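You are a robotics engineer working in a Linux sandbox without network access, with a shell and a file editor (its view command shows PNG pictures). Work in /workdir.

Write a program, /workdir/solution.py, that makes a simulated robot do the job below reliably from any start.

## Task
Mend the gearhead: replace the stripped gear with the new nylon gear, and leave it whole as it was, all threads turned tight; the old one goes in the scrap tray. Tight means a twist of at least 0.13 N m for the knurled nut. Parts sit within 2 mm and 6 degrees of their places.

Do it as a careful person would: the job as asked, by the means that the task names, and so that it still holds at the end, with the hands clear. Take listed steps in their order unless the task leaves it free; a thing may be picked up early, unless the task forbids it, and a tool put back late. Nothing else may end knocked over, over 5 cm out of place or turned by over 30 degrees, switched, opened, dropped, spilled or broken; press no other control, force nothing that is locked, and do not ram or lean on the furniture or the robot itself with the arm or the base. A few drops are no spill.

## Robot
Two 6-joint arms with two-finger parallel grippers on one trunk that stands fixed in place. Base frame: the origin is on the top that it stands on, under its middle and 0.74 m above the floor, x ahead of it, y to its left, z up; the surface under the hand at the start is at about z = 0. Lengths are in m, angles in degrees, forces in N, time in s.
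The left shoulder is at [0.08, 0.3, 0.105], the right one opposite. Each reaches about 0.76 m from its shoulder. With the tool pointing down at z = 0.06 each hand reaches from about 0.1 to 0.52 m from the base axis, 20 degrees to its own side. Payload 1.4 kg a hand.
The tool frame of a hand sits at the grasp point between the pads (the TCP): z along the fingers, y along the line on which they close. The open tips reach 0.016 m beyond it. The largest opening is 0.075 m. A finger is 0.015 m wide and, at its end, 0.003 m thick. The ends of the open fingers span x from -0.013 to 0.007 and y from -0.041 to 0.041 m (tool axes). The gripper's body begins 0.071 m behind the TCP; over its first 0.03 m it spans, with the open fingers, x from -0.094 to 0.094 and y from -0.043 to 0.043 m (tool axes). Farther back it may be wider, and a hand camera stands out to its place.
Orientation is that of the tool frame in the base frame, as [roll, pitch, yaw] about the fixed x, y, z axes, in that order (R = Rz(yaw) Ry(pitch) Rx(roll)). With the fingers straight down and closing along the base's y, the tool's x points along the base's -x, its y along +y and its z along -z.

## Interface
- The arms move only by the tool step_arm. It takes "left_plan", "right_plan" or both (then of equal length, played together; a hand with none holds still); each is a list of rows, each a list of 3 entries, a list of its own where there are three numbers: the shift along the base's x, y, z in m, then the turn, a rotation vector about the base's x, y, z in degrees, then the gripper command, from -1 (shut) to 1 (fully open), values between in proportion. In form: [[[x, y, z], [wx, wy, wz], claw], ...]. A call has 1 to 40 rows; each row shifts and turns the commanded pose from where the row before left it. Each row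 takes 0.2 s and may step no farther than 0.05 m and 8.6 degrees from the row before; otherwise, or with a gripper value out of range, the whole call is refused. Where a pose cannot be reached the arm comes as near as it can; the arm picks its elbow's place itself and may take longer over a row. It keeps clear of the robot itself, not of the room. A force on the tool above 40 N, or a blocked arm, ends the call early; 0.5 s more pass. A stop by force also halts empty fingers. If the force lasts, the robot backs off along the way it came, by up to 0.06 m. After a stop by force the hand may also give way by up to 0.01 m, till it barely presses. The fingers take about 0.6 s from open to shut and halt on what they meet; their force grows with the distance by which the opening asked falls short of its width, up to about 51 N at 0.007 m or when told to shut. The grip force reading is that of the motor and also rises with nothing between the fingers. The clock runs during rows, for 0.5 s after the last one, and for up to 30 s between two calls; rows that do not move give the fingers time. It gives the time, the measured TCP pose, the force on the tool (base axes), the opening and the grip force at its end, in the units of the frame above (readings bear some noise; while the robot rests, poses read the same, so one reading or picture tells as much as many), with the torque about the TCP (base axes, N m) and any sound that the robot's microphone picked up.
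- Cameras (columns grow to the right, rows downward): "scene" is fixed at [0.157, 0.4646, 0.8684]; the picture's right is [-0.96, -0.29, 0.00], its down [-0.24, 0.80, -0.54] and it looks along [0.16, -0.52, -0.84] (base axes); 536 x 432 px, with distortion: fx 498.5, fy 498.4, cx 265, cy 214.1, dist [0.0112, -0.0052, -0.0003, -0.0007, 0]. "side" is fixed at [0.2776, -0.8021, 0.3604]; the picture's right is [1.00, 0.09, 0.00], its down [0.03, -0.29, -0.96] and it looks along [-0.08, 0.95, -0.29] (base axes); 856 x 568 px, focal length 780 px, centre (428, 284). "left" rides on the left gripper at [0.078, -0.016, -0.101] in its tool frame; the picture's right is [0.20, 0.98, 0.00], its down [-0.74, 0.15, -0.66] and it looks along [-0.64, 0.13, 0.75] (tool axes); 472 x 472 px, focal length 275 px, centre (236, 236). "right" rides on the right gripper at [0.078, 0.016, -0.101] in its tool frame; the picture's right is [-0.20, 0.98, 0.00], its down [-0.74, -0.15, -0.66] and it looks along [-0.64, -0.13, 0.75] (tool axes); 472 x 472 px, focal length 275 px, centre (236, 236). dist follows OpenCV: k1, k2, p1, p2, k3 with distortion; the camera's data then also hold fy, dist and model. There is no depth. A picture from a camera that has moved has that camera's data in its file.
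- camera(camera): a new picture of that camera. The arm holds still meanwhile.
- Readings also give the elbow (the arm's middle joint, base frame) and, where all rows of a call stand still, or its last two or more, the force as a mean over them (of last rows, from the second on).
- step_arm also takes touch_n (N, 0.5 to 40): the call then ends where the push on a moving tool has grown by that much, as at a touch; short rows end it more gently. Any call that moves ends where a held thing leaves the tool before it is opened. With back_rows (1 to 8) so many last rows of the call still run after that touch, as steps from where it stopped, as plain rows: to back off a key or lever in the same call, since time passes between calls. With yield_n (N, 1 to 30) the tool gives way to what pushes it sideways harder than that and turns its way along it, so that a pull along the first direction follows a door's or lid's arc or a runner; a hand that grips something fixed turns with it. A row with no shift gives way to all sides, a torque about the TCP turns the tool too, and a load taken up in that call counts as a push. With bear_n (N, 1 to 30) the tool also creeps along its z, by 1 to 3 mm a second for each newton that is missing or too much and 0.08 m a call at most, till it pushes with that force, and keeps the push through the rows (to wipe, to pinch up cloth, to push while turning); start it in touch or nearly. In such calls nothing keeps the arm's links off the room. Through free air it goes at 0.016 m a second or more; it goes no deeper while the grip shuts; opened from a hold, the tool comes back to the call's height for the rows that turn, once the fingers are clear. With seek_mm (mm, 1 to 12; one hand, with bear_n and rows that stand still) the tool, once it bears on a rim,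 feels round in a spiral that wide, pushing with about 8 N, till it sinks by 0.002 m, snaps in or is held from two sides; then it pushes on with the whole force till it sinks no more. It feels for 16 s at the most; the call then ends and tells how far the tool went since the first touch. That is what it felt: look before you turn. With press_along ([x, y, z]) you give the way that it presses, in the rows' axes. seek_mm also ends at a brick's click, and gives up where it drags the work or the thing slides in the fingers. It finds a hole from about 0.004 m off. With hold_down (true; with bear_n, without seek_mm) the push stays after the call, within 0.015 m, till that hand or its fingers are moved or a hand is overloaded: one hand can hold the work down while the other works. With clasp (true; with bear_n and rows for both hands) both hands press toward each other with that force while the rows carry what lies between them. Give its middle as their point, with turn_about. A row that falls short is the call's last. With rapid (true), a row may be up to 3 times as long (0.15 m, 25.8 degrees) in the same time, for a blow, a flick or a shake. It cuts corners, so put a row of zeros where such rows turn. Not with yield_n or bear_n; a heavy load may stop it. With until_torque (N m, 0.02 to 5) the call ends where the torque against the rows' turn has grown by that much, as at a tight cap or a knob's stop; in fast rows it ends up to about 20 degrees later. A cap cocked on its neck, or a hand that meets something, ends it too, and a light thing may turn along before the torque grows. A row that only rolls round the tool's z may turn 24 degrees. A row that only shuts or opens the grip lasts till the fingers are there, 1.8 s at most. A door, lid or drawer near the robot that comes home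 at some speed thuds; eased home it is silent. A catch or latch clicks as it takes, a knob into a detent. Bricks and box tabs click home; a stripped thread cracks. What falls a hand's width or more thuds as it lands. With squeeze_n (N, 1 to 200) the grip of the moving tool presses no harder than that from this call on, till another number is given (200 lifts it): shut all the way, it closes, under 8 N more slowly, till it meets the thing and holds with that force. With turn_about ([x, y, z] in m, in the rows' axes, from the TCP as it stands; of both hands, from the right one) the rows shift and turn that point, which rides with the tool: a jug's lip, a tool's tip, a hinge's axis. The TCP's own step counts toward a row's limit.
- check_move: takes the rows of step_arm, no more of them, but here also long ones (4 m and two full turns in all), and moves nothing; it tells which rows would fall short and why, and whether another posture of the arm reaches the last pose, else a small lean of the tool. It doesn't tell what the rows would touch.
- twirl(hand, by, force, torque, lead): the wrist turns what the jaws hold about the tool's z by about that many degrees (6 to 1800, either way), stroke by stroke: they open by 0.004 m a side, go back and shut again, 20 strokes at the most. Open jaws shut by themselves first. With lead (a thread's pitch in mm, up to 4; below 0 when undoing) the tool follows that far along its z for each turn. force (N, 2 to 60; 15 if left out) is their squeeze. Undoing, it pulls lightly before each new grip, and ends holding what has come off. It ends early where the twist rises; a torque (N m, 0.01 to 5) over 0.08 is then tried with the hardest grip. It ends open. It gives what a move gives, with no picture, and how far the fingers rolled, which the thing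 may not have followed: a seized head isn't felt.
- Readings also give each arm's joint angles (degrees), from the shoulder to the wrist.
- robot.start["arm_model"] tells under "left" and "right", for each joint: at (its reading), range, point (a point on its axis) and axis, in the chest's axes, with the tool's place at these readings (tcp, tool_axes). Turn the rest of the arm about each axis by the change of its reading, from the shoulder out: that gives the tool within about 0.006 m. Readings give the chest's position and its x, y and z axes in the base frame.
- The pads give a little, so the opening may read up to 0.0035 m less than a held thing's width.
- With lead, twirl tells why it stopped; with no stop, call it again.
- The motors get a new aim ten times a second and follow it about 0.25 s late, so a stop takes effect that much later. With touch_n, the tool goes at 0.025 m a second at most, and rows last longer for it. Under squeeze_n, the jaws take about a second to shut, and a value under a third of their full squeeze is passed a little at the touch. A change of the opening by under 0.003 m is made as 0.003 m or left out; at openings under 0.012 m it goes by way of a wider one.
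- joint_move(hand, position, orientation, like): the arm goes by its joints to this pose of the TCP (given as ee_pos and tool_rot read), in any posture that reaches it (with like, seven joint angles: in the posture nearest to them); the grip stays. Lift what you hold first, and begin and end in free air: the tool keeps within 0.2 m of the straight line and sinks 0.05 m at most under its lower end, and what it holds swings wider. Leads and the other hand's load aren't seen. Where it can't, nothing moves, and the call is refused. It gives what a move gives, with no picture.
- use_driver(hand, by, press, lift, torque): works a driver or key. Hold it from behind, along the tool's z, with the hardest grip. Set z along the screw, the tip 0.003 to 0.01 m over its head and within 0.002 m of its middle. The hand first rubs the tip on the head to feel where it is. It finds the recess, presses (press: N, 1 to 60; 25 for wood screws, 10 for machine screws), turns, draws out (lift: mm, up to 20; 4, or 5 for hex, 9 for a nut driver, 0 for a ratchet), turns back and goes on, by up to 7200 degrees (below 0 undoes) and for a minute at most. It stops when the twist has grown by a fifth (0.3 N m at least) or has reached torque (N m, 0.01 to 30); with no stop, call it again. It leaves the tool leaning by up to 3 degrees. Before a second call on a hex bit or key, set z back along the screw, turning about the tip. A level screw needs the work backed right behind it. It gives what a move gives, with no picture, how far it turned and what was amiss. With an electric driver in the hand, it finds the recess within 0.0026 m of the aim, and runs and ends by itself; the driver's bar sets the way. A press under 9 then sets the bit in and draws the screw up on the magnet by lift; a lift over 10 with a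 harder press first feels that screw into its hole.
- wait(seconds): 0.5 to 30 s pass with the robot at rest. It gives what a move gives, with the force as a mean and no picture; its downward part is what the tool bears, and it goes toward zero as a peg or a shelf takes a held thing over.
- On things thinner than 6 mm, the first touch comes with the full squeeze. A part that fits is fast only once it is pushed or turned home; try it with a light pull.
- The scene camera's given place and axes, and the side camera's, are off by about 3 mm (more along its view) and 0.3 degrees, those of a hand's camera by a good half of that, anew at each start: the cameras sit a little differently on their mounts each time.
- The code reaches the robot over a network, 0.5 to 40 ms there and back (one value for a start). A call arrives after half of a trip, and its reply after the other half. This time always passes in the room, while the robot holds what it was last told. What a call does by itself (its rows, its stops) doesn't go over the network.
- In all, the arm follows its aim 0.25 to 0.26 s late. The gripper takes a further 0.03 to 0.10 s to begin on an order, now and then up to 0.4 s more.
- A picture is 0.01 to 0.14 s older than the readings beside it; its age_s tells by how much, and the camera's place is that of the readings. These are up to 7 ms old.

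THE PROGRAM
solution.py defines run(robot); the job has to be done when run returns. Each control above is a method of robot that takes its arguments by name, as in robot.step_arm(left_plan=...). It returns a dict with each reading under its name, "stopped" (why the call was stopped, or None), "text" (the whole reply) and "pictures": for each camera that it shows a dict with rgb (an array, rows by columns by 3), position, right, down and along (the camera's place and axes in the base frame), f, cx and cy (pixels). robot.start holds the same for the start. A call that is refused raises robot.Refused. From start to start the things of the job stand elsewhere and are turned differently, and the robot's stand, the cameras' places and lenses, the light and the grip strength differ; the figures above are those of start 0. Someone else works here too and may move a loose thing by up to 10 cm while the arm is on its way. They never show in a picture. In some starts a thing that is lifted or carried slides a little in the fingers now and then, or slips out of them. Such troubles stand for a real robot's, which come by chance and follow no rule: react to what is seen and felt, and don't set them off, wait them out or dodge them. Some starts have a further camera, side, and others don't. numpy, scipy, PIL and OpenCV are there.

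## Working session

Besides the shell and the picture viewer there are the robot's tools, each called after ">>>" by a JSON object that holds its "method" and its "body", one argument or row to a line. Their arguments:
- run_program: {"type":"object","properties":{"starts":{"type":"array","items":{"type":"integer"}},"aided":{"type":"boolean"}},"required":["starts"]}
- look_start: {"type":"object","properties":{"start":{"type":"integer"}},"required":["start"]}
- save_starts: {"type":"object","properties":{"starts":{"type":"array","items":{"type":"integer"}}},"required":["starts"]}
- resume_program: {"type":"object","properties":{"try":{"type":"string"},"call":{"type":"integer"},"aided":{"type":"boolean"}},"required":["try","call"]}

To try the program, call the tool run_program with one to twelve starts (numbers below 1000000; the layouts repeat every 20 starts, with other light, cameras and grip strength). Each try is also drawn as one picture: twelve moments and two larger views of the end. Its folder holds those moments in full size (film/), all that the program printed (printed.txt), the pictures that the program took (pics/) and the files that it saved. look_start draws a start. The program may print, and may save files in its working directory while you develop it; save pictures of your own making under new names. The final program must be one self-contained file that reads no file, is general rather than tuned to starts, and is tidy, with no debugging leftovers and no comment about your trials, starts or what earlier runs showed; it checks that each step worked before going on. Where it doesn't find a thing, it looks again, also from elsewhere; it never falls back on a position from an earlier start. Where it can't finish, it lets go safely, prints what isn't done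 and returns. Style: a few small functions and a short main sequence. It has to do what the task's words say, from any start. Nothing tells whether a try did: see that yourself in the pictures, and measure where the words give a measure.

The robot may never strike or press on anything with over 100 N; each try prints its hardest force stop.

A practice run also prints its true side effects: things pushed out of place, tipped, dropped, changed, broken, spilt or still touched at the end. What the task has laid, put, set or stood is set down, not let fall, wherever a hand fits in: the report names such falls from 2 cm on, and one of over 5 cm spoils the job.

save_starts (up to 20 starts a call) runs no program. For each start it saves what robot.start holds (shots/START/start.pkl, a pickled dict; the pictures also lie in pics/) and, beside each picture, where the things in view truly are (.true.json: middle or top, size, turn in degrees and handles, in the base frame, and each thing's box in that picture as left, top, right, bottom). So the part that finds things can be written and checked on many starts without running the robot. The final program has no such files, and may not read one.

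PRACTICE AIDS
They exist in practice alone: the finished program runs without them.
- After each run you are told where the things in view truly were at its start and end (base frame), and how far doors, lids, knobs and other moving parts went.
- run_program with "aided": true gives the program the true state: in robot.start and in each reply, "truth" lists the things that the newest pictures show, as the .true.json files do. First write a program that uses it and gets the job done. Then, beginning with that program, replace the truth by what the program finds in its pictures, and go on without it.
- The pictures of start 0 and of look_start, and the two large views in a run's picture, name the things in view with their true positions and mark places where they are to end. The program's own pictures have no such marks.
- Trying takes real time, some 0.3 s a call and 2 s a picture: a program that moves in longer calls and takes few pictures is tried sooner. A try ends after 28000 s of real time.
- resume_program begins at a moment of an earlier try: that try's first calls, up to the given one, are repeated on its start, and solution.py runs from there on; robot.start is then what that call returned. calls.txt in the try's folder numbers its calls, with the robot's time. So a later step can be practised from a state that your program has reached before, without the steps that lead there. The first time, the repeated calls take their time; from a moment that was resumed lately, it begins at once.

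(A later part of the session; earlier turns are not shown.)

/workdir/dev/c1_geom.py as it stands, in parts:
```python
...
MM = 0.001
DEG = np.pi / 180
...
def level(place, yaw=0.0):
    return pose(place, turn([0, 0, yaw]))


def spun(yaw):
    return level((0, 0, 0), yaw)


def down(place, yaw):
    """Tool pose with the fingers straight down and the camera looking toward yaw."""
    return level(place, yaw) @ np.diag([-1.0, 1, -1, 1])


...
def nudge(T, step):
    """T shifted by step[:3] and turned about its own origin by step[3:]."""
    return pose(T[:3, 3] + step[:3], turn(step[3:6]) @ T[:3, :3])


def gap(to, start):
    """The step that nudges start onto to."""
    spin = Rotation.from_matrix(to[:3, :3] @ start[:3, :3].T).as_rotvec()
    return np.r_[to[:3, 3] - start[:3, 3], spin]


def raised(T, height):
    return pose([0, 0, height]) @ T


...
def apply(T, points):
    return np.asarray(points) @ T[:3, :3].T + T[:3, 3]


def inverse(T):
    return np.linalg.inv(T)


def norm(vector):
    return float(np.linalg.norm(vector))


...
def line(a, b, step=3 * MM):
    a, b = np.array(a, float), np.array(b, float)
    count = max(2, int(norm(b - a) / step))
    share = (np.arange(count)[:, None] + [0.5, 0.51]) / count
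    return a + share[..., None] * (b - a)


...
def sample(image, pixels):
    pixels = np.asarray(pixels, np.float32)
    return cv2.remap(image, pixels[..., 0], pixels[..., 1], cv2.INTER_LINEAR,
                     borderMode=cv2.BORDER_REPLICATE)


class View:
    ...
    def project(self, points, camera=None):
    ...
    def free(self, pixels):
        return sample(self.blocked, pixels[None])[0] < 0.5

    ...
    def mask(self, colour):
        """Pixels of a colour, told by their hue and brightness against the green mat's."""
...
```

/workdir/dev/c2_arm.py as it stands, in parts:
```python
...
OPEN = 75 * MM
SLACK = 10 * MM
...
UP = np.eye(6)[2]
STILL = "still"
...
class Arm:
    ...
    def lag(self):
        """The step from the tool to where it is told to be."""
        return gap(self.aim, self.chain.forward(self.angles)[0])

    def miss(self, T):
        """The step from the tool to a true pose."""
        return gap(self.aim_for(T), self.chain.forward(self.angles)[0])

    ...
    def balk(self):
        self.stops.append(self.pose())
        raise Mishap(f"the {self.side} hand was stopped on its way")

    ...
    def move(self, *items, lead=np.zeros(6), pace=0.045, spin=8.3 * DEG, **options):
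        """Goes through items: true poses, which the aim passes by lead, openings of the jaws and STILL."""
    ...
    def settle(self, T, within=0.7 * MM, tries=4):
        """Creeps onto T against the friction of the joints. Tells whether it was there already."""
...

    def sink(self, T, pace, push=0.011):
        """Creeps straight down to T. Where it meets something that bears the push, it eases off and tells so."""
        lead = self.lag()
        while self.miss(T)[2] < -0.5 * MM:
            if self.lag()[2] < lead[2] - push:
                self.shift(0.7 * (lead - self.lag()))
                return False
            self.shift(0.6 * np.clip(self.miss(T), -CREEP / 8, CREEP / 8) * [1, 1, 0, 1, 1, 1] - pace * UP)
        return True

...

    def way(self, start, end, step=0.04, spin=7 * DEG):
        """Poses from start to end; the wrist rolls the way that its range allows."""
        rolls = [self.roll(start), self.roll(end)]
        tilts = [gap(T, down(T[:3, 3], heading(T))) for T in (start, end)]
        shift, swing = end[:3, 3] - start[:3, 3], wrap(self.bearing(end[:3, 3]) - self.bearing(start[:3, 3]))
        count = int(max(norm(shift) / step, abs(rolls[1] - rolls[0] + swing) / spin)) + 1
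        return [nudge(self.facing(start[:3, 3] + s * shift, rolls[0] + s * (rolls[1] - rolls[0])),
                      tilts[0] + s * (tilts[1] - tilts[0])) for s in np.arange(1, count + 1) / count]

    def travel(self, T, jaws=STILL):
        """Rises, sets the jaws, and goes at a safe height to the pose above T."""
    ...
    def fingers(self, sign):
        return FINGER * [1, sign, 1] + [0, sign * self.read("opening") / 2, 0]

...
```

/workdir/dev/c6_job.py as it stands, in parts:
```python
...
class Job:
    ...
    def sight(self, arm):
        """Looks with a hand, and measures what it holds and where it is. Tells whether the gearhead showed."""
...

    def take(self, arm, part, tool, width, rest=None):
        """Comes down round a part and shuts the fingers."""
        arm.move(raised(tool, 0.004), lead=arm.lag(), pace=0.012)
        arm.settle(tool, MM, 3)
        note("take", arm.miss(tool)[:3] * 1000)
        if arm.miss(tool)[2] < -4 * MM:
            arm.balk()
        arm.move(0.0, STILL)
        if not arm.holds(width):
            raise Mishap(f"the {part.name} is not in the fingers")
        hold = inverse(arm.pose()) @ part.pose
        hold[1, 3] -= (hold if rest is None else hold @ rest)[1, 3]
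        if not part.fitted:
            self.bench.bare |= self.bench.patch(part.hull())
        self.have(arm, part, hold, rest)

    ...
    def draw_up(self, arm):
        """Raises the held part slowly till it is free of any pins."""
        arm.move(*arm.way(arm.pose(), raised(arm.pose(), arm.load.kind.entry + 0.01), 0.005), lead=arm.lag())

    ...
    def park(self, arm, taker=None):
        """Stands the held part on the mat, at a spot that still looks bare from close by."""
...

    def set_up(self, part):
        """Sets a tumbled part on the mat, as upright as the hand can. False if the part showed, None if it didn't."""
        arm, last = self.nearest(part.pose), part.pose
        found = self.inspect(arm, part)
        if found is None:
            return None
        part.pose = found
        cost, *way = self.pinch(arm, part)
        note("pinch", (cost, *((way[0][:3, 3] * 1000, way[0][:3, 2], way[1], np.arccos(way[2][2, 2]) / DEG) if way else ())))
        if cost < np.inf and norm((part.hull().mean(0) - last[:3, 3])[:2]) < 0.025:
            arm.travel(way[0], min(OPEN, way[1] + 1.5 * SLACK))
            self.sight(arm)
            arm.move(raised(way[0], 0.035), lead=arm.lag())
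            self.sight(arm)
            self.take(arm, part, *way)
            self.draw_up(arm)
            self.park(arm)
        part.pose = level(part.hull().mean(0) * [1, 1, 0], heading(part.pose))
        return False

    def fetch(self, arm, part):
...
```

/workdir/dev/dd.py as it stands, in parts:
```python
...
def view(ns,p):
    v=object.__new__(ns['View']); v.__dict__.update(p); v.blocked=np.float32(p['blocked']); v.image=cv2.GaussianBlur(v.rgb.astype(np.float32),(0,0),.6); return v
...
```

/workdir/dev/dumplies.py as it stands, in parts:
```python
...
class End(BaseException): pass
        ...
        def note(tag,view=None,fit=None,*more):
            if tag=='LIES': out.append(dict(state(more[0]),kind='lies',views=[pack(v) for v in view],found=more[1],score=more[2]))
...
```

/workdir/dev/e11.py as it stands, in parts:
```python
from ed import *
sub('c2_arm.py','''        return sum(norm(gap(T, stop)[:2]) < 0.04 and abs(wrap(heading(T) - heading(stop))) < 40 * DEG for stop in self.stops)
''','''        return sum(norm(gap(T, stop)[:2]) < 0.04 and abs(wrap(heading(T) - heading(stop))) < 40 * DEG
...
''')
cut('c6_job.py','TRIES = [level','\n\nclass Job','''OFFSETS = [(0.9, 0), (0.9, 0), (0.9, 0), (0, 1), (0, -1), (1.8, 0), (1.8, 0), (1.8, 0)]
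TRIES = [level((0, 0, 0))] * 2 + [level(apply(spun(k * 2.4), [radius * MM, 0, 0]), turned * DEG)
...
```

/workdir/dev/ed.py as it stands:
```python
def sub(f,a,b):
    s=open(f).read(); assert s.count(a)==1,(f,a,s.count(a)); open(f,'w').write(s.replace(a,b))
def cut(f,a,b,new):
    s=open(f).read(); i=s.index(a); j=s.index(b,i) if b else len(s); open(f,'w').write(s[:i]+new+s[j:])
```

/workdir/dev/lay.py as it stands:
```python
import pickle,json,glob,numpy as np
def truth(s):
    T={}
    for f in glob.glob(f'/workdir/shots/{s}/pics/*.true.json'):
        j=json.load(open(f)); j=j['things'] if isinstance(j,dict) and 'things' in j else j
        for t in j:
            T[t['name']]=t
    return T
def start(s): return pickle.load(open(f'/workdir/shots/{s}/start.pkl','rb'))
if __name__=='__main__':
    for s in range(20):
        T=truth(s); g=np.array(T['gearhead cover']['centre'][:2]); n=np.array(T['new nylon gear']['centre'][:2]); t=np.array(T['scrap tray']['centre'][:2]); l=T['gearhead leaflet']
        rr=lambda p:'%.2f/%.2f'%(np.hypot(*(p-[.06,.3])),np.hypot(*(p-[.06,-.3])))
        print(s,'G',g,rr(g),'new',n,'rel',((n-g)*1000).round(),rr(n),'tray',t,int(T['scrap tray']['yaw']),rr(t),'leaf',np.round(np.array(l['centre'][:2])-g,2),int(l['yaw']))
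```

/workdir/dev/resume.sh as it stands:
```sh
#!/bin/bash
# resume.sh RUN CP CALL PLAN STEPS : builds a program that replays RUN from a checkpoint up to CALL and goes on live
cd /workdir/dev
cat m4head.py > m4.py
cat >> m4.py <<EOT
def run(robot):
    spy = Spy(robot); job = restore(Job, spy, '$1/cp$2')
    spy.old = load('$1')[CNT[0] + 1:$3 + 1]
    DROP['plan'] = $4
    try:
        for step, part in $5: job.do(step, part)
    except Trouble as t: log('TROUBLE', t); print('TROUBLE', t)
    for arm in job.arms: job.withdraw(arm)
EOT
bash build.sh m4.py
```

```bash
cd /workdir/dev; cat > e12.py <<'EOF'
from ed import *
sub('c2_arm.py','''    def way(self, start, end, step=0.04, spin=7 * DEG):
''','''    def upend(self, start, end):
        """Lets a long thing swing from a light grip at start, tips it past upright and lays it down toward end."""
        across, height = gap(end, start), 0.115 * UP
        pitch = np.r_[0, 0, 0, np.cross(UP[:3], across[:3]) / norm(across) * 50 * DEG]
        arc = [across * (np.sin(angle) - 0.26) / 0.74 + (0.1 * UP + pitch) * np.cos(angle)
               for angle in np.linspace(15, 90, 6) * DEG]
        way = [nudge(start, step) for step in (height, height + pitch, *arc)]
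        try:
            self.move(0.0, STILL, *way, pace=0.012, squeeze_n=5)
        finally:
            self.move(OPEN, squeeze_n=200)
        self.move(raised(end, 0.04))

    def way(self, start, end, step=0.04, spin=7 * DEG):
''')
sub('c6_job.py','''    def take(self, arm, part, tool, width, rest=None):
        """Comes down round a part and shuts the fingers."""
        arm.move(raised(tool, 0.004), lead=arm.lag(), pace=0.012)
        arm.settle(tool, MM, 3)
        note("take", arm.miss(tool)[:3] * 1000)
        if arm.miss(tool)[2] < -4 * MM:
            arm.balk()
        arm.move(0.0, STILL)
''','''    def take(self, arm, part, tool, width, rest=None):
        """Comes down round a part and shuts the fingers."""
        arm.come_down(tool)
        arm.move(0.0, STILL)
''')
sub('c2_arm.py','''    def sink(self, T, pace, push=0.011):
''','''    def come_down(self, T):
        """Lowers the open fingers to T, and makes sure that they have not landed on something."""
        self.move(raised(T, 0.004), lead=self.lag(), pace=0.012)
        self.settle(T, MM, 3)
        note("take", self.miss(T)[:3] * 1000)
        if self.miss(T)[2] < -4 * MM:
            self.balk()

    def sink(self, T, pace, push=0.011):
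''')
sub('c6_job.py','''    def set_up(self, part):
''','''    def shows_hollow(self, T):
        """Whether the newest picture shows the cover, about level at T, with its hollow up and not its label."""
        pixels = self.view.project(apply(T, line((0, -0.04, 0.029), (0, 0.04, 0.029))[:, 0]))
        blue = sample(self.view.mask("blue"), pixels[None])[0][self.view.free(pixels)]
        note("hollow", (blue.sum(), len(blue), T[2, 2]))
        return T[2, 2] > 0.97 and blue.sum() > 0.75 * max(len(blue), 20)

    def turn_over(self, arm, part):
        """Turns the cover over where it stands on the mat, if the hand has room at both of its ends."""
        def grasp(grip, along):
            return self.grasp(arm, part, part.pose, [inverse(spun(grip) @ down((along, 0, 0.026), 0))])

        ways = [(*grasp(grip, along), *grasp(grip, -along)) for grip in part.kind.grips for along in (0.048, -0.048)]
        start_cost, start, end_cost, end = min(ways, key=lambda way: way[0] + way[2])
        note("turn over", (start_cost, end_cost))
        if start_cost + end_cost < 4:
            arm.travel(start, OPEN)
            self.sight(arm)
            arm.come_down(start)
            arm.upend(start, end)

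    def set_up(self, part):
''')
sub('c6_job.py','''            arm.travel(way[0], min(OPEN, way[1] + 1.5 * SLACK))
''','''            flipped = part is self.cover and self.shows_hollow(found)
            arm.travel(way[0], min(OPEN, way[1] + 1.5 * SLACK))
''')
sub('c6_job.py','''            self.draw_up(arm)
            self.park(arm)
        part.pose = level(''','''            self.draw_up(arm)
            self.park(arm)
            if flipped:
                self.turn_over(arm, part)
        part.pose = level(''')
EOF
python3 e12.py; awk 'length>120 && $0 !~ /^ *note\(/ {print FILENAME":"FNR": "$0}' c[1-7]_*.py; bash resume.sh 031_start164 04 284 "[(0, .4)]" "[(job.take_off, job.cover), (job.put_on, job.cover)]"
```

```text
(no output)
```

>>> {"method": "resume_program", "body": {
  "try": "031_start164",
  "call": 284,
  "aided": true
}}

```text
start 164: the program ran to its end; ended at 631 s after 171 calls; force stops 0; side effects: none; picture: runs/034_start164/film.png
truly, at the start (base frame, m): gearhead cover middle [0.27, 0.02, 0.041], turned -90.0 degrees; new nylon gear middle [0.093, 0.002, 0.008], turned 99.0 degrees; output gear middle [0.27, -0.01, 0.051], turned -90.0 degrees; knurled nut middle [0.25, 0.079, 0.06], turned -90.0 degrees; knurled nut middle [0.29, 0.079, 0.06], turned -90.0 degrees; knurled nut middle [0.25, -0.039, 0.06], turned -90.0 degrees; knurled nut middle [0.289, -0.039, 0.06], turned -90.0 degrees; scrap top [0.38, 0.342, 0.004], turned -61.0 degrees; scrap tray middle [0.38, 0.342, 0.018], turned -61.0 degrees; parts tray middle [0.34, -0.31, 0.01], turned -90.0 degrees; taped stock carton middle [0.645, -0.43, 0.055], turned -94.0 degrees; gearhead leaflet middle [0.573, -0.016, 0.133], turned -79.0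 degrees
truly, at the end (base frame, m): gearhead cover middle [0.373, -0.099, 0.017], turned 90.0 degrees; brass gear middle [0.27, 0.049, 0.031], turned -90.0 degrees; new nylon gear middle [0.093, 0.002, 0.008], turned 99.0 degrees; output gear middle [0.27, -0.01, 0.051], turned -90.0 degrees; knurled nut middle [0.231, 0.165, 0.007], turned 115.0 degrees; knurled nut middle [0.19, 0.126, 0.007], turned 38.0 degrees; knurled nut middle [0.222, -0.123, 0.007], turned 44.0 degrees; knurled nut middle [0.189, -0.083, 0.007], turned 123.0 degrees; stripped gear middle [0.27, 0.021, 0.039], turned -90.0 degrees; scrap top [0.38, 0.342, 0.004], turned -61.0 degrees; parts tray middle [0.34, -0.31, 0.01], turned -90.0 degrees; scrap tray middle [0.38, 0.342, 0.018], turned -61.0 degrees; taped stock carton middle [0.645, -0.43, 0.055], turned -94.0 degrees; gearhead leaflet middle [0.573, -0.016, 0.133], turned -79.0 degrees
The cover has slipped from the fingers; trying again
TROUBLE the cover cannot be picked up
```

```bash
cd /workdir; grep -v 'locate\|# at\|camera' runs/034_start164/log.txt | awk '/^284 /{f=1} f' | cut -c1-200 | head -150
```

```text
284 step r n3 d[ 0.4 -0.1 29.9] w[0. 0. 0.] g68.1  -> t443/12 [ 376.2 -105.1   60.6] F [-1.4, 0.2, -1.4] Mz -0.01 o68.0 gf0 
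     truth: gearhead cover [376, -98, 16] t177 y-89
  # turn over 0.18 0.23
285 step r n4 d[-0.  48.4 61.3] w[-7.2 -0.6  0.4] g75.0  -> t455/23 [376.8 -57.4 126.6] F [2.4, 4.1, 1.1] Mz -0.04 o74.9 gf0 
287 step r n8 d[ -2.2  -0.2 -95.9] w[-1.7  1.6 -0.1] g75.0  -> t457/28 [374.1 -56.2  32.4] F [0.0, 0.7, -0.2] Mz 0.01 o74.9 gf0 
288 step r n1 d[ 0.4 -0.3 -4.4] w[ 0.  -0.1  0.1] g75.0  -> t458/29 [374.6 -56.3  27.8] F [-0.2, 0.4, -0.2] Mz -0.01 o74.9 gf0 
  # take [ 0.34 -0.69 -1.27]
289 step r n35 d[ -0.7 -94.8   0.9] w[0.5 0.1 1.8] g0.0 {'squeeze_n': 5} -> t466/43 [ 371.6 -154.4   25.4] F [-1.4, -1.8, -0.8] Mz 0.0 o58.1 gf5 
     truth: gearhead cover [373, -94, 19] t1 y89
290 step r n1 d[0. 0. 0.] w[0. 0. 0.] g75.0 {'squeeze_n': 200} -> t467/46 [ 372.9 -153.6   26.5] F [-1.38, -1.22, -0.46] Mz 0.01 o74.9 gf0 
     truth: gearhead cover [373, -95, 17] t0 y89
291 step r n1 d[ 0.6 -0.1 39.9] w[ 0.  0. -0.] g75.0  -> t468/47 [ 373.8 -153.2   61.8] F [-1.1, -0.8, -1.5] Mz 0.0 o74.9 gf0 
292 step r n4 d[ 1.3 29.6 59.3] w[-0.  -0.1  0. ] g75.0  -> t470/49 [ 376.3 -123.5  125.7] F [0.8, 1.5, 0.5] Mz -0.02 o74.9 gf0 
  # search cover 0.02 0.99966675
  # cover share 0.86 n 136 [-0.8  0.   0.  -0.2 -0.2 29.7] [378.816 -99.641   0.003] 179.69904573335234
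294 step r n5 d[-0.6 21.4 -0.9] w[ 1.   0.6 42. ] g75.0  -> t471/52 [ 375.5 -101.6  123.2] F [0.5, -0.2, -0.1] Mz -0.02 o74.9 gf0 
296 step r n5 d[-0.7  1.6  0.9] w[ -1.4  -0.7 -49.9] g75.0  -> t473/56 [374.7 -99.3 126.8] F [2.2, 1.6, 1.9] Mz 0.03 o74.9 gf0 
298 step r n5 d[0.3 1.7 0.1] w[ -0.   -1.4 -50.1] g75.0  -> t475/59 [373.9 -98.  127.2] F [-5.1, -3.0, -2.9] Mz 0.05 o74.9 gf0 
300 step r n5 d[ 0.7  0.8 -0.6] w[ -1.4   0.9 -50. ] g75.0  -> t476/62 [374.7 -96.1 123.3] F [5.0, 1.7, 1.5] Mz 0.02 o74.9 gf0 
302 step r n5 d[ 0.7 -0.7 -1.3] w[ -1.5  -0.6 -50. ] g75.0  -> t478/65 [375.1 -96.7 122.2] F [-2.3, -1.6, -2.5] Mz 0.06 o74.9 gf0 
  # LIES cover score 0.78 [ 379. -100.    0.] tilt 0 views 5
  # pinch 0.32 [ 378.59 -100.14   27.21] [-0.  0. -1.] 0.06 0.0
  # hollow 2.5 26 1.0
304 step r n10 d[-2.4 -2.4  1.6] w[  3.9   1.6 157.2] g73.0  -> t484/77 [ 374.9 -101.1  123.7] F [3.5, 4.3, 1.7] Mz -0.02 o74.9 gf0 
306 step r n2 d[ -2.4   0.7 -61.7] w[ 0.2 -0.4  0.7] g73.0  -> t486/79 [ 372.4 -101.    63.8] F [3.2, 2.3, 1.0] Mz 0.0 o74.9 gf0 
308 step r n3 d[  0.2   1.4 -32.6] w[-0.1 -0.  -0.1] g73.0  -> t487/82 [372.2 -98.9  33.7] F [0.3, 0.7, 0.6] Mz 0.04 o74.9 gf0 
309 step r n1 d[ 0.3 -0.6 -4.9] w[-0.2  0.3 -0.3] g73.0  -> t487/83 [372.5 -98.6  28.5] F [-0.8, 0.2, 0.6] Mz 0.02 o74.9 gf0 
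310 step r n1 d[ 0.  -0.9 -1. ] w[-0.1  0.1 -0.3] g73.0  -> t488/84 [372.  -99.5  26.8] F [0.2, -0.6, 0.3] Mz 0.01 o74.9 gf0 
311 step r n1 d[ 0.2 -0.8  0.4] w[ 0.  -0.  -0.1] g73.0  -> t489/85 [372.4 -99.9  26.9] F [-0.5, -1.2, 0.4] Mz -0.01 o74.9 gf0 
  # take [ 0.7  -0.75  0.32]
312 step r n2 d[0. 0. 0.] w[0. 0. 0.] g0.0  -> t490/88 [372.5 -99.4  26.5] F [-0.15, 0.05, 0.63] Mz 0.01 o57.8 gf51 
     truth: gearhead cover [372, -95, 17] t0 y89
314 step r n10 d[ 0.7 -0.1 44.9] w[ 0.  0. -0.] g0.0  -> t493/94 [ 372.4 -101.    61.2] F [-1.9, -2.0, -3.9] Mz 0.01 o57.8 gf51 
     truth: gearhead cover [372, -95, 51] t1 y89
  # carry [60.38 60.38]
315 step r n2 d[ 2.  -2.2 -9.6] w[ 0.1 -0.2  0.9] g0.0  -> t494/97 [ 373.  -101.3   53.6] F [1.9, 1.6, -2.4] Mz -0.06 o57.8 gf51 
     truth: gearhead cover [372, -95, 43] t1 y90
  # spot [ 380. -104.    0.] 0 525
317 step r n1 d[  1.2  -2.3 -19.6] w[ 0.4 -0.9  0.1] g0.0  -> t494/101 [ 373.4 -103.1   35.9] F [0.4, 1.4, -1.9] Mz 0.01 o57.8 gf51 
     truth: gearhead cover [373, -97, 26] t0 y90
318 step r n1 d[ 0.5 -0.3 -3. ] w[-0.1 -0.1  0.1] g0.0  -> t495/102 [ 374.5 -102.6   33.9] F [-0.3, -0.3, -0.7] Mz -0.06 o57.8 gf51 
     truth: gearhead cover [374, -98, 24] t0 y91
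319 step r n1 d[-0.2 -0.5 -3. ] w[-0.2  0.  -0.1] g0.0  -> t496/104 [ 373.9 -103.5   31. ] F [2.0, 0.9, -1.9] Mz 0.01 o57.8 gf51 
     truth: gearhead cover [374, -99, 21] t0 y91
320 step r n1 d[ 0.2 -0.2 -3. ] w[-0.2  0.  -0.1] g0.0  -> t497/106 [ 373.7 -104.5   29.2] F [-0.3, -0.8, -1.5] Mz -0.01 o57.8 gf51 
     truth: gearhead cover [374, -99, 19] t0 y91
321 step r n1 d[ 0.4  0.4 -3. ] w[-0.   0.  -0.1] g0.0  -> t497/108 [ 375.  -104.    27.2] F [-0.3, -0.2, -1.9] Mz 0.0 o57.8 gf51 
     truth: gearhead cover [374, -99, 18] t0 y91
322 step r n1 d[-0.4  0.1 -3. ] w[-0.   0.1 -0.1] g0.0  -> t498/109 [ 375.1 -104.1   26.4] F [-1.7, -0.6, 1.8] Mz 0.01 o57.8 gf51 
     truth: gearhead cover [375, -99, 17] t0 y91
323 step r n1 d[-0.4  0.1 -3. ] w[-0.1  0.1 -0.1] g0.0  -> t499/111 [ 375.1 -104.    26.4] F [0.5, 0.5, 0.9] Mz -0.01 o57.8 gf51 
324 step r n1 d[ 1.  -0.1  5.9] w[ 0.4 -0.4  0.4] g0.0  -> t500/113 [ 375.2 -104.5   26.9] F [-0.1, 0.2, -2.3] Mz 0.02 o57.8 gf51 
  # set down 0.96
325 step r n3 d[ 0.5 -0.1 29.9] w[0. 0. 0.] g67.8  -> t501/115 [ 375.4 -103.6   55.3] F [-1.4, -1.3, -2.0] Mz 0.02 o67.7 gf0 
     truth: gearhead cover [375, -99, 17] t0 y90
326 step r n6 d[-0.7  0.1 65.3] w[ 0.9  1.8 41. ] g75.0  -> t503/118 [ 376.8 -105.8  123.6] F [3.3, 1.8, 1.4] Mz -0.04 o74.9 gf0 
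328 step r n5 d[-0.4  1.4  1. ] w[ -1.3  -0.7 -50. ] g75.0  -> t505/121 [ 376.5 -102.5  126. ] F [1.6, 1.8, 0.6] Mz 0.07 o74.9 gf0 
330 step r n5 d[ 0.1  1.7 -0.2] w[ -0.4  -1.2 -50.1] g75.0  -> t506/124 [ 375.8 -101.5  127. ] F [1.0, 0.8, 0.7] Mz 0.01 o74.9 gf0 
332 step r n5 d[ 0.8  0.9 -0.5] w[ -1.3   0.5 -50. ] g75.0  -> t508/127 [ 376.9 -100.7  123.5] F [-4.4, -1.5, -1.8] Mz -0.01 o74.9 gf0 
334 step r n5 d[ 0.7 -0.7 -1.3] w[ -1.5  -0.6 -50. ] g75.0  -> t510/131 [ 377.6 -101.6  122.3] F [3.5, 3.9, 2.9] Mz 0.02 o74.9 gf0 
  # LIES cover score 0.79 [ 381. -104.    0.] tilt 0 views 5
  # pinch 0.34 [ 380.8  -104.31   27.24] [-0.  0. -1.] 0.06 0.0
  # hollow 2.0 26 1.0
336 step r n10 d[-1.8 -1.9  1.6] w[  4.3   1.5 159.4] g73.0  -> t516/146 [ 377.5 -104.2  123.5] F [3.0, 1.7, 1.0] Mz 0.01 o74.9 gf0 
338 step r n2 d[ -3.3   0.1 -61.9] w[ 0.3 -0.2  0.6] g73.0  -> t517/148 [ 373.6 -104.7   62.4] F [4.0, 3.9, 1.5] Mz -0.05 o74.9 gf0 
340 step r n3 d[  0.5   0.9 -31.7] w[ 0.  -0.1  0.1] g73.0  -> t518/152 [ 374.1 -102.3   34. ] F [3.5, 2.6, 1.2] Mz 0.02 o74.9 gf0 
341 step r n1 d[ 0.2 -1.3 -5.4] w[-0.3  0.3 -0.2] g73.0  -> t519/153 [ 373.4 -104.1   28.9] F [-0.2, -0.5, 0.5] Mz 0.02 o74.9 gf0 
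342 step r n1 d[ 1.1 -0.6 -1.6] w[-0.  -0.  -0.2] g73.0  -> t520/155 [ 374.5 -104.3   27.8] F [1.5, 0.6, 0.2] Mz 0.01 o74.9 gf0 
343 step r n1 d[ 0.5 -0.8 -0.8] w[-0.1  0.1 -0.2] g73.0  -> t521/156 [ 374.7 -104.7   26.4] F [0.7, 1.0, 0.4] Mz -0.03 o74.9 gf0 
  # take [ 0.49 -0.68  0.35]
344 step r n2 d[0. 0. 0.] w[0. 0. 0.] g0.0  -> t522/158 [ 375.  -104.6   26.1] F [0.05, 0.48, 1.16] Mz 0.0 o57.8 gf51 
     truth: gearhead cover [374, -99, 17] t0 y90
346 step r n10 d[ 0.8 -0.1 44.9] w[ 0.  0. -0.] g0.0  -> t524/166 [ 375.  -105.8   58.8] F [-0.9, -0.9, -3.0] Mz 0.0 o57.8 gf51 
     truth: gearhead cover [375, -99, 49] t1 y90
  # carry [60.37 60.37]
347 step r n2 d[-1.5  3.1 -8. ] w[-0.  -0.3 -0.5] g0.0  -> t525/169 [ 374.6 -103.    55.9] F [1.8, 0.6, -2.6] Mz -0.02 o57.8 gf51 
     truth: gearhead cover [375, -98, 46] t1 y90
  # spot [ 380. -104.    0.] 0 525
349 step r n1 d[ -1.5   0.6 -22.2] w[ 0.2 -1.   0. ] g0.0  -> t526/172 [ 371.2 -102.9   32.4] F [1.9, 1.6, -2.9] Mz 0.04 o57.8 gf51 
     truth: gearhead cover [371, -98, 23] t0 y90
350 step r n1 d[ 1.1  0.1 -3. ] w[-0.2 -0.2 -0.1] g0.0  -> t527/174 [ 372.3 -102.    31.9] F [2.8, 0.9, -1.9] Mz 0.04 o57.8 gf51 
     truth: gearhead cover [372, -98, 23] t0 y89
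351 step r n1 d[ 0.5 -0.4 -3. ] w[-0.2  0.1  0.2] g0.0  -> t528/176 [ 373.2 -101.7   30. ] F [0.5, 1.0, -2.1] Mz 0.0 o57.8 gf51 
     truth: gearhead cover [373, -97, 21] t0 y90
352 step r n1 d[ 0.  -0.6 -3. ] w[-0.2  0.2  0.1] g0.0  -> t528/178 [ 372.7 -102.9   26.5] F [-1.7, -1.5, -3.2] Mz 0.01 o57.8 gf51 
     truth: gearhead cover [373, -98, 17] t0 y90
353 step r n1 d[ 0.4 -0.3 -3. ] w[ 0.  -0.1  0.1] g0.0  -> t529/181 [ 373.2 -102.6   26.3] F [-0.5, -0.9, 0.6] Mz 0.02 o57.8 gf51 
354 step r n1 d[ 0.2 -0.4 -3. ] w[-0.  -0.   0.1] g0.0  -> t530/183 [ 372.9 -101.9   26.3] F [0.9, 0.6, 3.1] Mz -0.01 o57.8 gf51 
355 step r n1 d[-0.5  1.8  6.2] w[ 0.2 -0.2 -0.4] g0.0  -> t531/185 [ 372.4 -102.    26.7] F [0.6, -0.9, -2.9] Mz 0.03 o57.8 gf51 
  # set down 0.88
356 step r n3 d[ 0.5 -0.1 29.9] w[ 0.  0. -0.] g67.8  -> t532/188 [ 373.9 -101.4   55.4] F [-0.8, -0.6, -0.2] Mz -0.03 o67.7 gf0 
     truth: gearhead cover [372, -98, 17] t0 y90
357 step r n4 d[ -0.9 -18.6  65.4] w[ 0.2  1.2 -0.2] g75.0  -> t534/191 [ 373.7 -119.   123. ] F [3.3, 2.3, 1.2] Mz 0.01 o74.9 gf0 
  # search cover 0.02 0.99966675
  # cover share 0.89 n 141 [-0.4  0.2  0.3 -0.2 -0.3  0.6] [ 378.503 -102.651    0.327] -179.96495344422144
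359 step r n5 d[ 0.2 17.  -0.6] w[ 1.1  0.6 41.5] g75.0  -> t535/195 [ 375.8 -104.   122.8] F [-0.5, 0.4, -0.5] Mz -0.05 o74.9 gf0 
361 step r n5 d[-0.5  1.4  1. ] w[ -1.4  -0.7 -49.9] g75.0  -> t537/198 [ 373.3 -101.3  125.9] F [-5.2, -2.3, -1.7] Mz 0.02 o74.9 gf0 
363 step r n5 d[-0.2  1.8 -0.1] w[ -0.5  -1.1 -50.1] g75.0  -> t539/201 [373.5 -99.4 126.9] F [2.9, 1.3, 1.0] Mz 0.03 o74.9 gf0 
365 step r n5 d[ 1.   0.7 -0.3] w[ -1.4   0.4 -50. ] g75.0  -> t540/204 [374.8 -98.7 122.4] F [-4.3, -2.0, -1.3] Mz 0.05 o74.9 gf0 
367 step r n5 d[ 0.6 -0.7 -1.4] w[ -1.6  -0.6 -50. ] g75.0  -> t542/208 [375.8 -98.7 121.9] F [3.7, 0.9, 1.2] Mz 0.03 o74.9 gf0 
  # LIES cover score 0.79 [ 379. -103.    0.] tilt 0 views 5
  # pinch 0.32 [ 378.81 -102.96   27.05] [-0.  0. -1.] 0.06 0.0
  # hollow 2.46875 26 1.0
369 step r n10 d[-1.2 -2.5  1.9] w[  4.    1.6 158.3] g73.0  -> t548/220 [ 375.  -102.3  124.4] F [4.3, 4.2, 1.9] Mz -0.01 o74.9 gf0 
371 step r n2 d[ -2.8  -0.4 -62.7] w[ 0.3 -0.   0.7] g73.0  -> t549/223 [ 372.5 -103.2   63.7] F [1.6, 0.6, 1.3] Mz -0.01 o74.9 gf0 
373 step r n3 d[ -0.1   0.7 -33.1] w[-0.1  0.2  0.1] g73.0  -> t550/226 [ 371.5 -103.1   33.1] F [0.8, 0.0, 1.2] Mz -0.01 o74.9 gf0 
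374 step r n1 d[ 0.5  0.6 -4.9] w[-0.  -0.  -0.1] g73.0  -> t551/227 [ 372.4 -101.9   27.5] F [-1.5, -0.7, 0.1] Mz -0.04 o74.9 gf0 
  # take [-0.22 -0.42 -0.91]
375 step r n2 d[0. 0. 0.] w[0. 0. 0.] g0.0  -> t552/230 [ 372.4 -101.9   26.3] F [1.18, 0.76, 1.03] Mz 0.04 o57.8 gf51 
     truth: gearhead cover [373, -98, 17] t0 y90
377 step r n10 d[ 0.8 -0.1 44.9] w[ 0.  0. -0.] g0.0  -> t555/237 [ 373.3 -102.3   60.8] F [-0.5, -1.4, -3.3] Mz 0.02 o57.8 gf51 
     truth: gearhead cover [374, -97, 51] t1 y90
  # carry [60.96 60.96]
378 step r n2 d[ 1.8 -0.9 -8.4] w[-0.  -0.3 -0.4] g0.0  -> t556/239 [ 374.4 -102.3   55. ] F [1.8, 1.9, -2.0] Mz -0.03 o57.8 gf51 
     truth: gearhead cover [373, -96, 45] t1 y90
  # spot [ 380. -104.    0.] 0 525
380 step r n1 d[ -0.1  -1.7 -20.8] w[ 0.4 -0.8 -0.1] g0.0  -> t557/242 [ 372.7 -103.4   34.6] F [1.1, 0.7, -1.9] Mz 0.0 o57.8 gf52 
     truth: gearhead cover [372, -98, 25] t0 y90
381 step r n1 d[ 0.7 -0.3 -3. ] w[-0.  -0.1 -0. ] g0.0  -> t557/244 [ 373.2 -103.5   32.7] F [-1.3, 0.1, -2.3] Mz -0.03 o57.8 gf51 
     truth: gearhead cover [372, -97, 23] t0 y90
382 step r n1 d[ 0.5 -0.3 -3. ] w[-0.1 -0.1 -0. ] g0.0  -> t558/245 [ 373.5 -103.6   31.3] F [0.5, 1.9, -1.7] Mz -0.01 o57.8 gf51 
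     truth: gearhead cover [373, -97, 22] t0 y90
383 step r n1 d[ 0.4 -0.3 -3. ] w[-0.2  0.  -0. ] g0.0  -> t559/247 [ 374.6 -103.6   29.4] F [-0.1, -0.2, -1.4] Mz -0.02 o57.8 gf51 
     truth: gearhead cover [374, -97, 20] t1 y90
384 step r n1 d[-0.3 -0.3 -3. ] w[-0.3  0.2  0. ] g0.0  -> t560/249 [ 374.3 -104.6   26.9] F [-2.5, -2.0, -1.1] Mz -0.06 o57.8 gf51 
     truth: gearhead cover [374, -99, 18] t1 y90
385 step r n1 d[-0.1  0.2 -3. ] w[-0.2  0.2  0. ] g0.0  -> t560/251 [ 373.6 -103.5   26.6] F [-3.0, -3.3, 0.4] Mz 0.01 o57.8 gf52 
     truth: gearhead cover [374, -99, 17] t0 y90
386 step r n1 d[0.5 0.4 4.8] w[ 0.5 -0.5 -0. ] g0.0  -> t561/252 [ 374.2 -104.3   26.8] F [0.1, -0.7, -2.3] Mz -0.03 o57.8 gf51 
  # set down 0.5
387 step r n3 d[ 0.5 -0.1 29.9] w[0. 0. 0.] g67.8  -> t562/254 [ 376.  -104.3   57.1] F [0.1, -0.7, -1.0] Mz 0.01 o67.7 gf0 
388 step r n4 d[ -0.6 -15.9  65. ] w[-0.3  1.1  0. ] g75.0  -> t564/257 [ 375.8 -119.4  124. ] F [4.6, 3.9, 2.0] Mz 0.0 o74.9 gf0 
  # search cover 0.02 0.99966675
  # cover share 0.84 n 132 [-0.6  0.8  0.2 -0.3 -0.3  3.7] [ 379.731 -103.481    0.204] -179.7888747679593
390 step r n5 d[-0.1 17.  -0.7] w[ 1.1  0.6 41.4] g75.0  -> t566/260 [ 377.  -105.3  123.4] F [-3.4, -2.2, -1.8] Mz -0.05 o74.9 gf0 
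392 step r n5 d[-0.6  1.3  0.9] w[ -1.4  -0.7 -49.9] g75.0  -> t568/263 [ 375.6 -101.9  127. ] F [3.4, 2.6, 0.9] Mz 0.02 o74.9 gf0 
394 step r n5 d[0.  2.  0.1] w[ -0.4  -1.1 -50.2] g75.0  -> t570/267 [ 374.9 -100.3  127.2] F [-4.0, -2.9, -3.1] Mz 0.03 o74.9 gf0 
396 step r n5 d[ 0.7  0.8 -0.6] w[ -1.3   0.6 -49.9] g75.0  -> t571/270 [375.8 -99.4 124.4] F [-3.6, -1.8, -2.4] Mz 0.03 o74.9 gf0 
398 step r n5 d[ 0.6 -0.7 -1.4] w[ -1.6  -0.6 -50. ] g75.0  -> t573/274 [377.2 -99.7 122.9] F [1.4, 1.1, 0.2] Mz 0.06 o74.9 gf0 
  # LIES cover score 0.79 [ 380. -104.    0.] tilt 0 views 5
  # pinch 0.33 [ 379.74 -104.17   27.45] [ 0.  0. -1.] 0.06 0.0
  # hollow 2.0 26 1.0
400 step r n10 d[-1.8 -2.8  1.8] w[  4.    1.2 158.7] g73.0  -> t579/285 [ 377.  -105.2  124.4] F [3.8, 3.4, 1.3] Mz -0.04 o74.9 gf0 
402 step r n2 d[ -3.3   0.1 -62.8] w[ 0.3 -0.3  0.6] g73.0  -> t580/288 [ 373.7 -104.4   62.9] F [2.7, 1.8, 1.0] Mz -0.04 o74.9 gf0 
404 step r n3 d[ -0.5   0.6 -32.3] w[ 0.  -0.   0.2] g73.0  -> t581/291 [ 372.5 -102.5   34.1] F [3.3, 1.0, 0.9] Mz 0.01 o74.9 gf0 
405 step r n1 d[ 0.4 -1.  -5.6] w[-0.4  0.4 -0.2] g73.0  -> t582/292 [ 371.2 -103.6   26.1] F [-0.7, -1.4, 0.2] Mz -0.02 o74.9 gf0 
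406 step r n1 d[ 1.5 -0.2  0.4] w[ 0.2 -0.3 -0.2] g73.0  -> t583/293 [ 373.4 -103.7   25.6] F [-1.5, -0.7, 0.8] Mz 0.03 o74.9 gf0 
407 step r n1 d[ 0.4 -1.   0.8] w[-0.   0.  -0.3] g73.0  -> t584/294 [ 373.3 -104.    26. ] F [2.5, 1.2, -0.1] Mz 0.0 o74.9 gf0 
  # take [ 0.46 -1.33  0.67]
408 step r n2 d[0. 0. 0.] w[0. 0. 0.] g0.0  -> t585/298 [ 373.6 -104.2   25.7] F [0.02, 0.25, -0.08] Mz 0.0 o57.8 gf51 
```

```bash
cd /workdir; ls; ls dev; wc -l dev/c*.py solution.py; ls dev/old
```

```text
dev
pics
runs
shots
solution.py
start0
summ.py
S1.pkl
__pycache__
build.sh
c0_head.txt
c1_geom.py
c2_arm.py
c3_model.py
c4_bench.py
c5_nut.py
c6_job.py
c7_main.py
cal1.py
cal2.py
cal3.py
cal4.py
cal5.py
cal6.py
cal7.py
d1.py
data_013_start20.pkl
data_013_start24.pkl
data_013_start26.pkl
data_013_start35.pkl
dd.py
devtools.py
dumplies.py
e1.py
e10.py
e11.py
e12.py
e2.py
e3.py
e4.py
e5.py
e6.py
e7.py
e8.py
e9.py
ed.py
ends.py
ev.sh
exp_flip.sh
fake.py
final.sh
fing.pkl
fits.py
grp.pkl
inject.py
kin.py
lay.py
lib0.py
lies_021_start100.pkl
lies_021_start101.pkl
lies_021_start103.pkl
lies_021_start104.pkl
lies_021_start105.pkl
lies_021_start106.pkl
lies_021_start107.pkl
lies_021_start109.pkl
lies_021_start111.pkl
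lies_022_start106.pkl
lies_022_start111.pkl
lies_022_start113.pkl
lies_022_start114.pkl
lies_022_start116.pkl
lies_022_start117.pkl
lies_022_start125.pkl
lies_023_start130.pkl
lies_023_start132.pkl
lies_023_start133.pkl
lies_023_start134.pkl
lies_023_start135.pkl
lies_023_start136.pkl
lies_023_start137.pkl
lies_023_start138.pkl
lies_023_start139.pkl
lies_023_start140.pkl
lies_027_start144.pkl
lies_027_start147.pkl
lies_027_start149.pkl
lies_027_start154.pkl
lies_027_start155.pkl
m1.py
m2.py
m3.py
m4.py
m4head.py
mkcp.py
off.py
old
p1.py
p2.py
resume.sh
same.py
show.sh
slide.py
t1.py
t10.py
t11.py
t12.py
t13.py
t14.py
t15.py
t2.py
t3.py
t4.py
t5.py
t6.py
t7.py
t8.py
t9.py
tw.py
tw2.py
tw3.py
unused.py
vis0.py
weak.py
zoom.py
   362 dev/c1_geom.py
   309 dev/c2_arm.py
   140 dev/c3_model.py
   180 dev/c4_bench.py
    88 dev/c5_nut.py
   636 dev/c6_job.py
    17 dev/c7_main.py
    61 dev/cal1.py
    60 dev/cal2.py
    16 dev/cal3.py
    20 dev/cal4.py
    82 dev/cal5.py
    28 dev/cal6.py
    22 dev/cal7.py
  1764 solution.py
  3785 total
c1_geom.py
c2_arm.py
c3_model.py
v1
v2
v3
v4
v5
v6
v7
v8
v9
```

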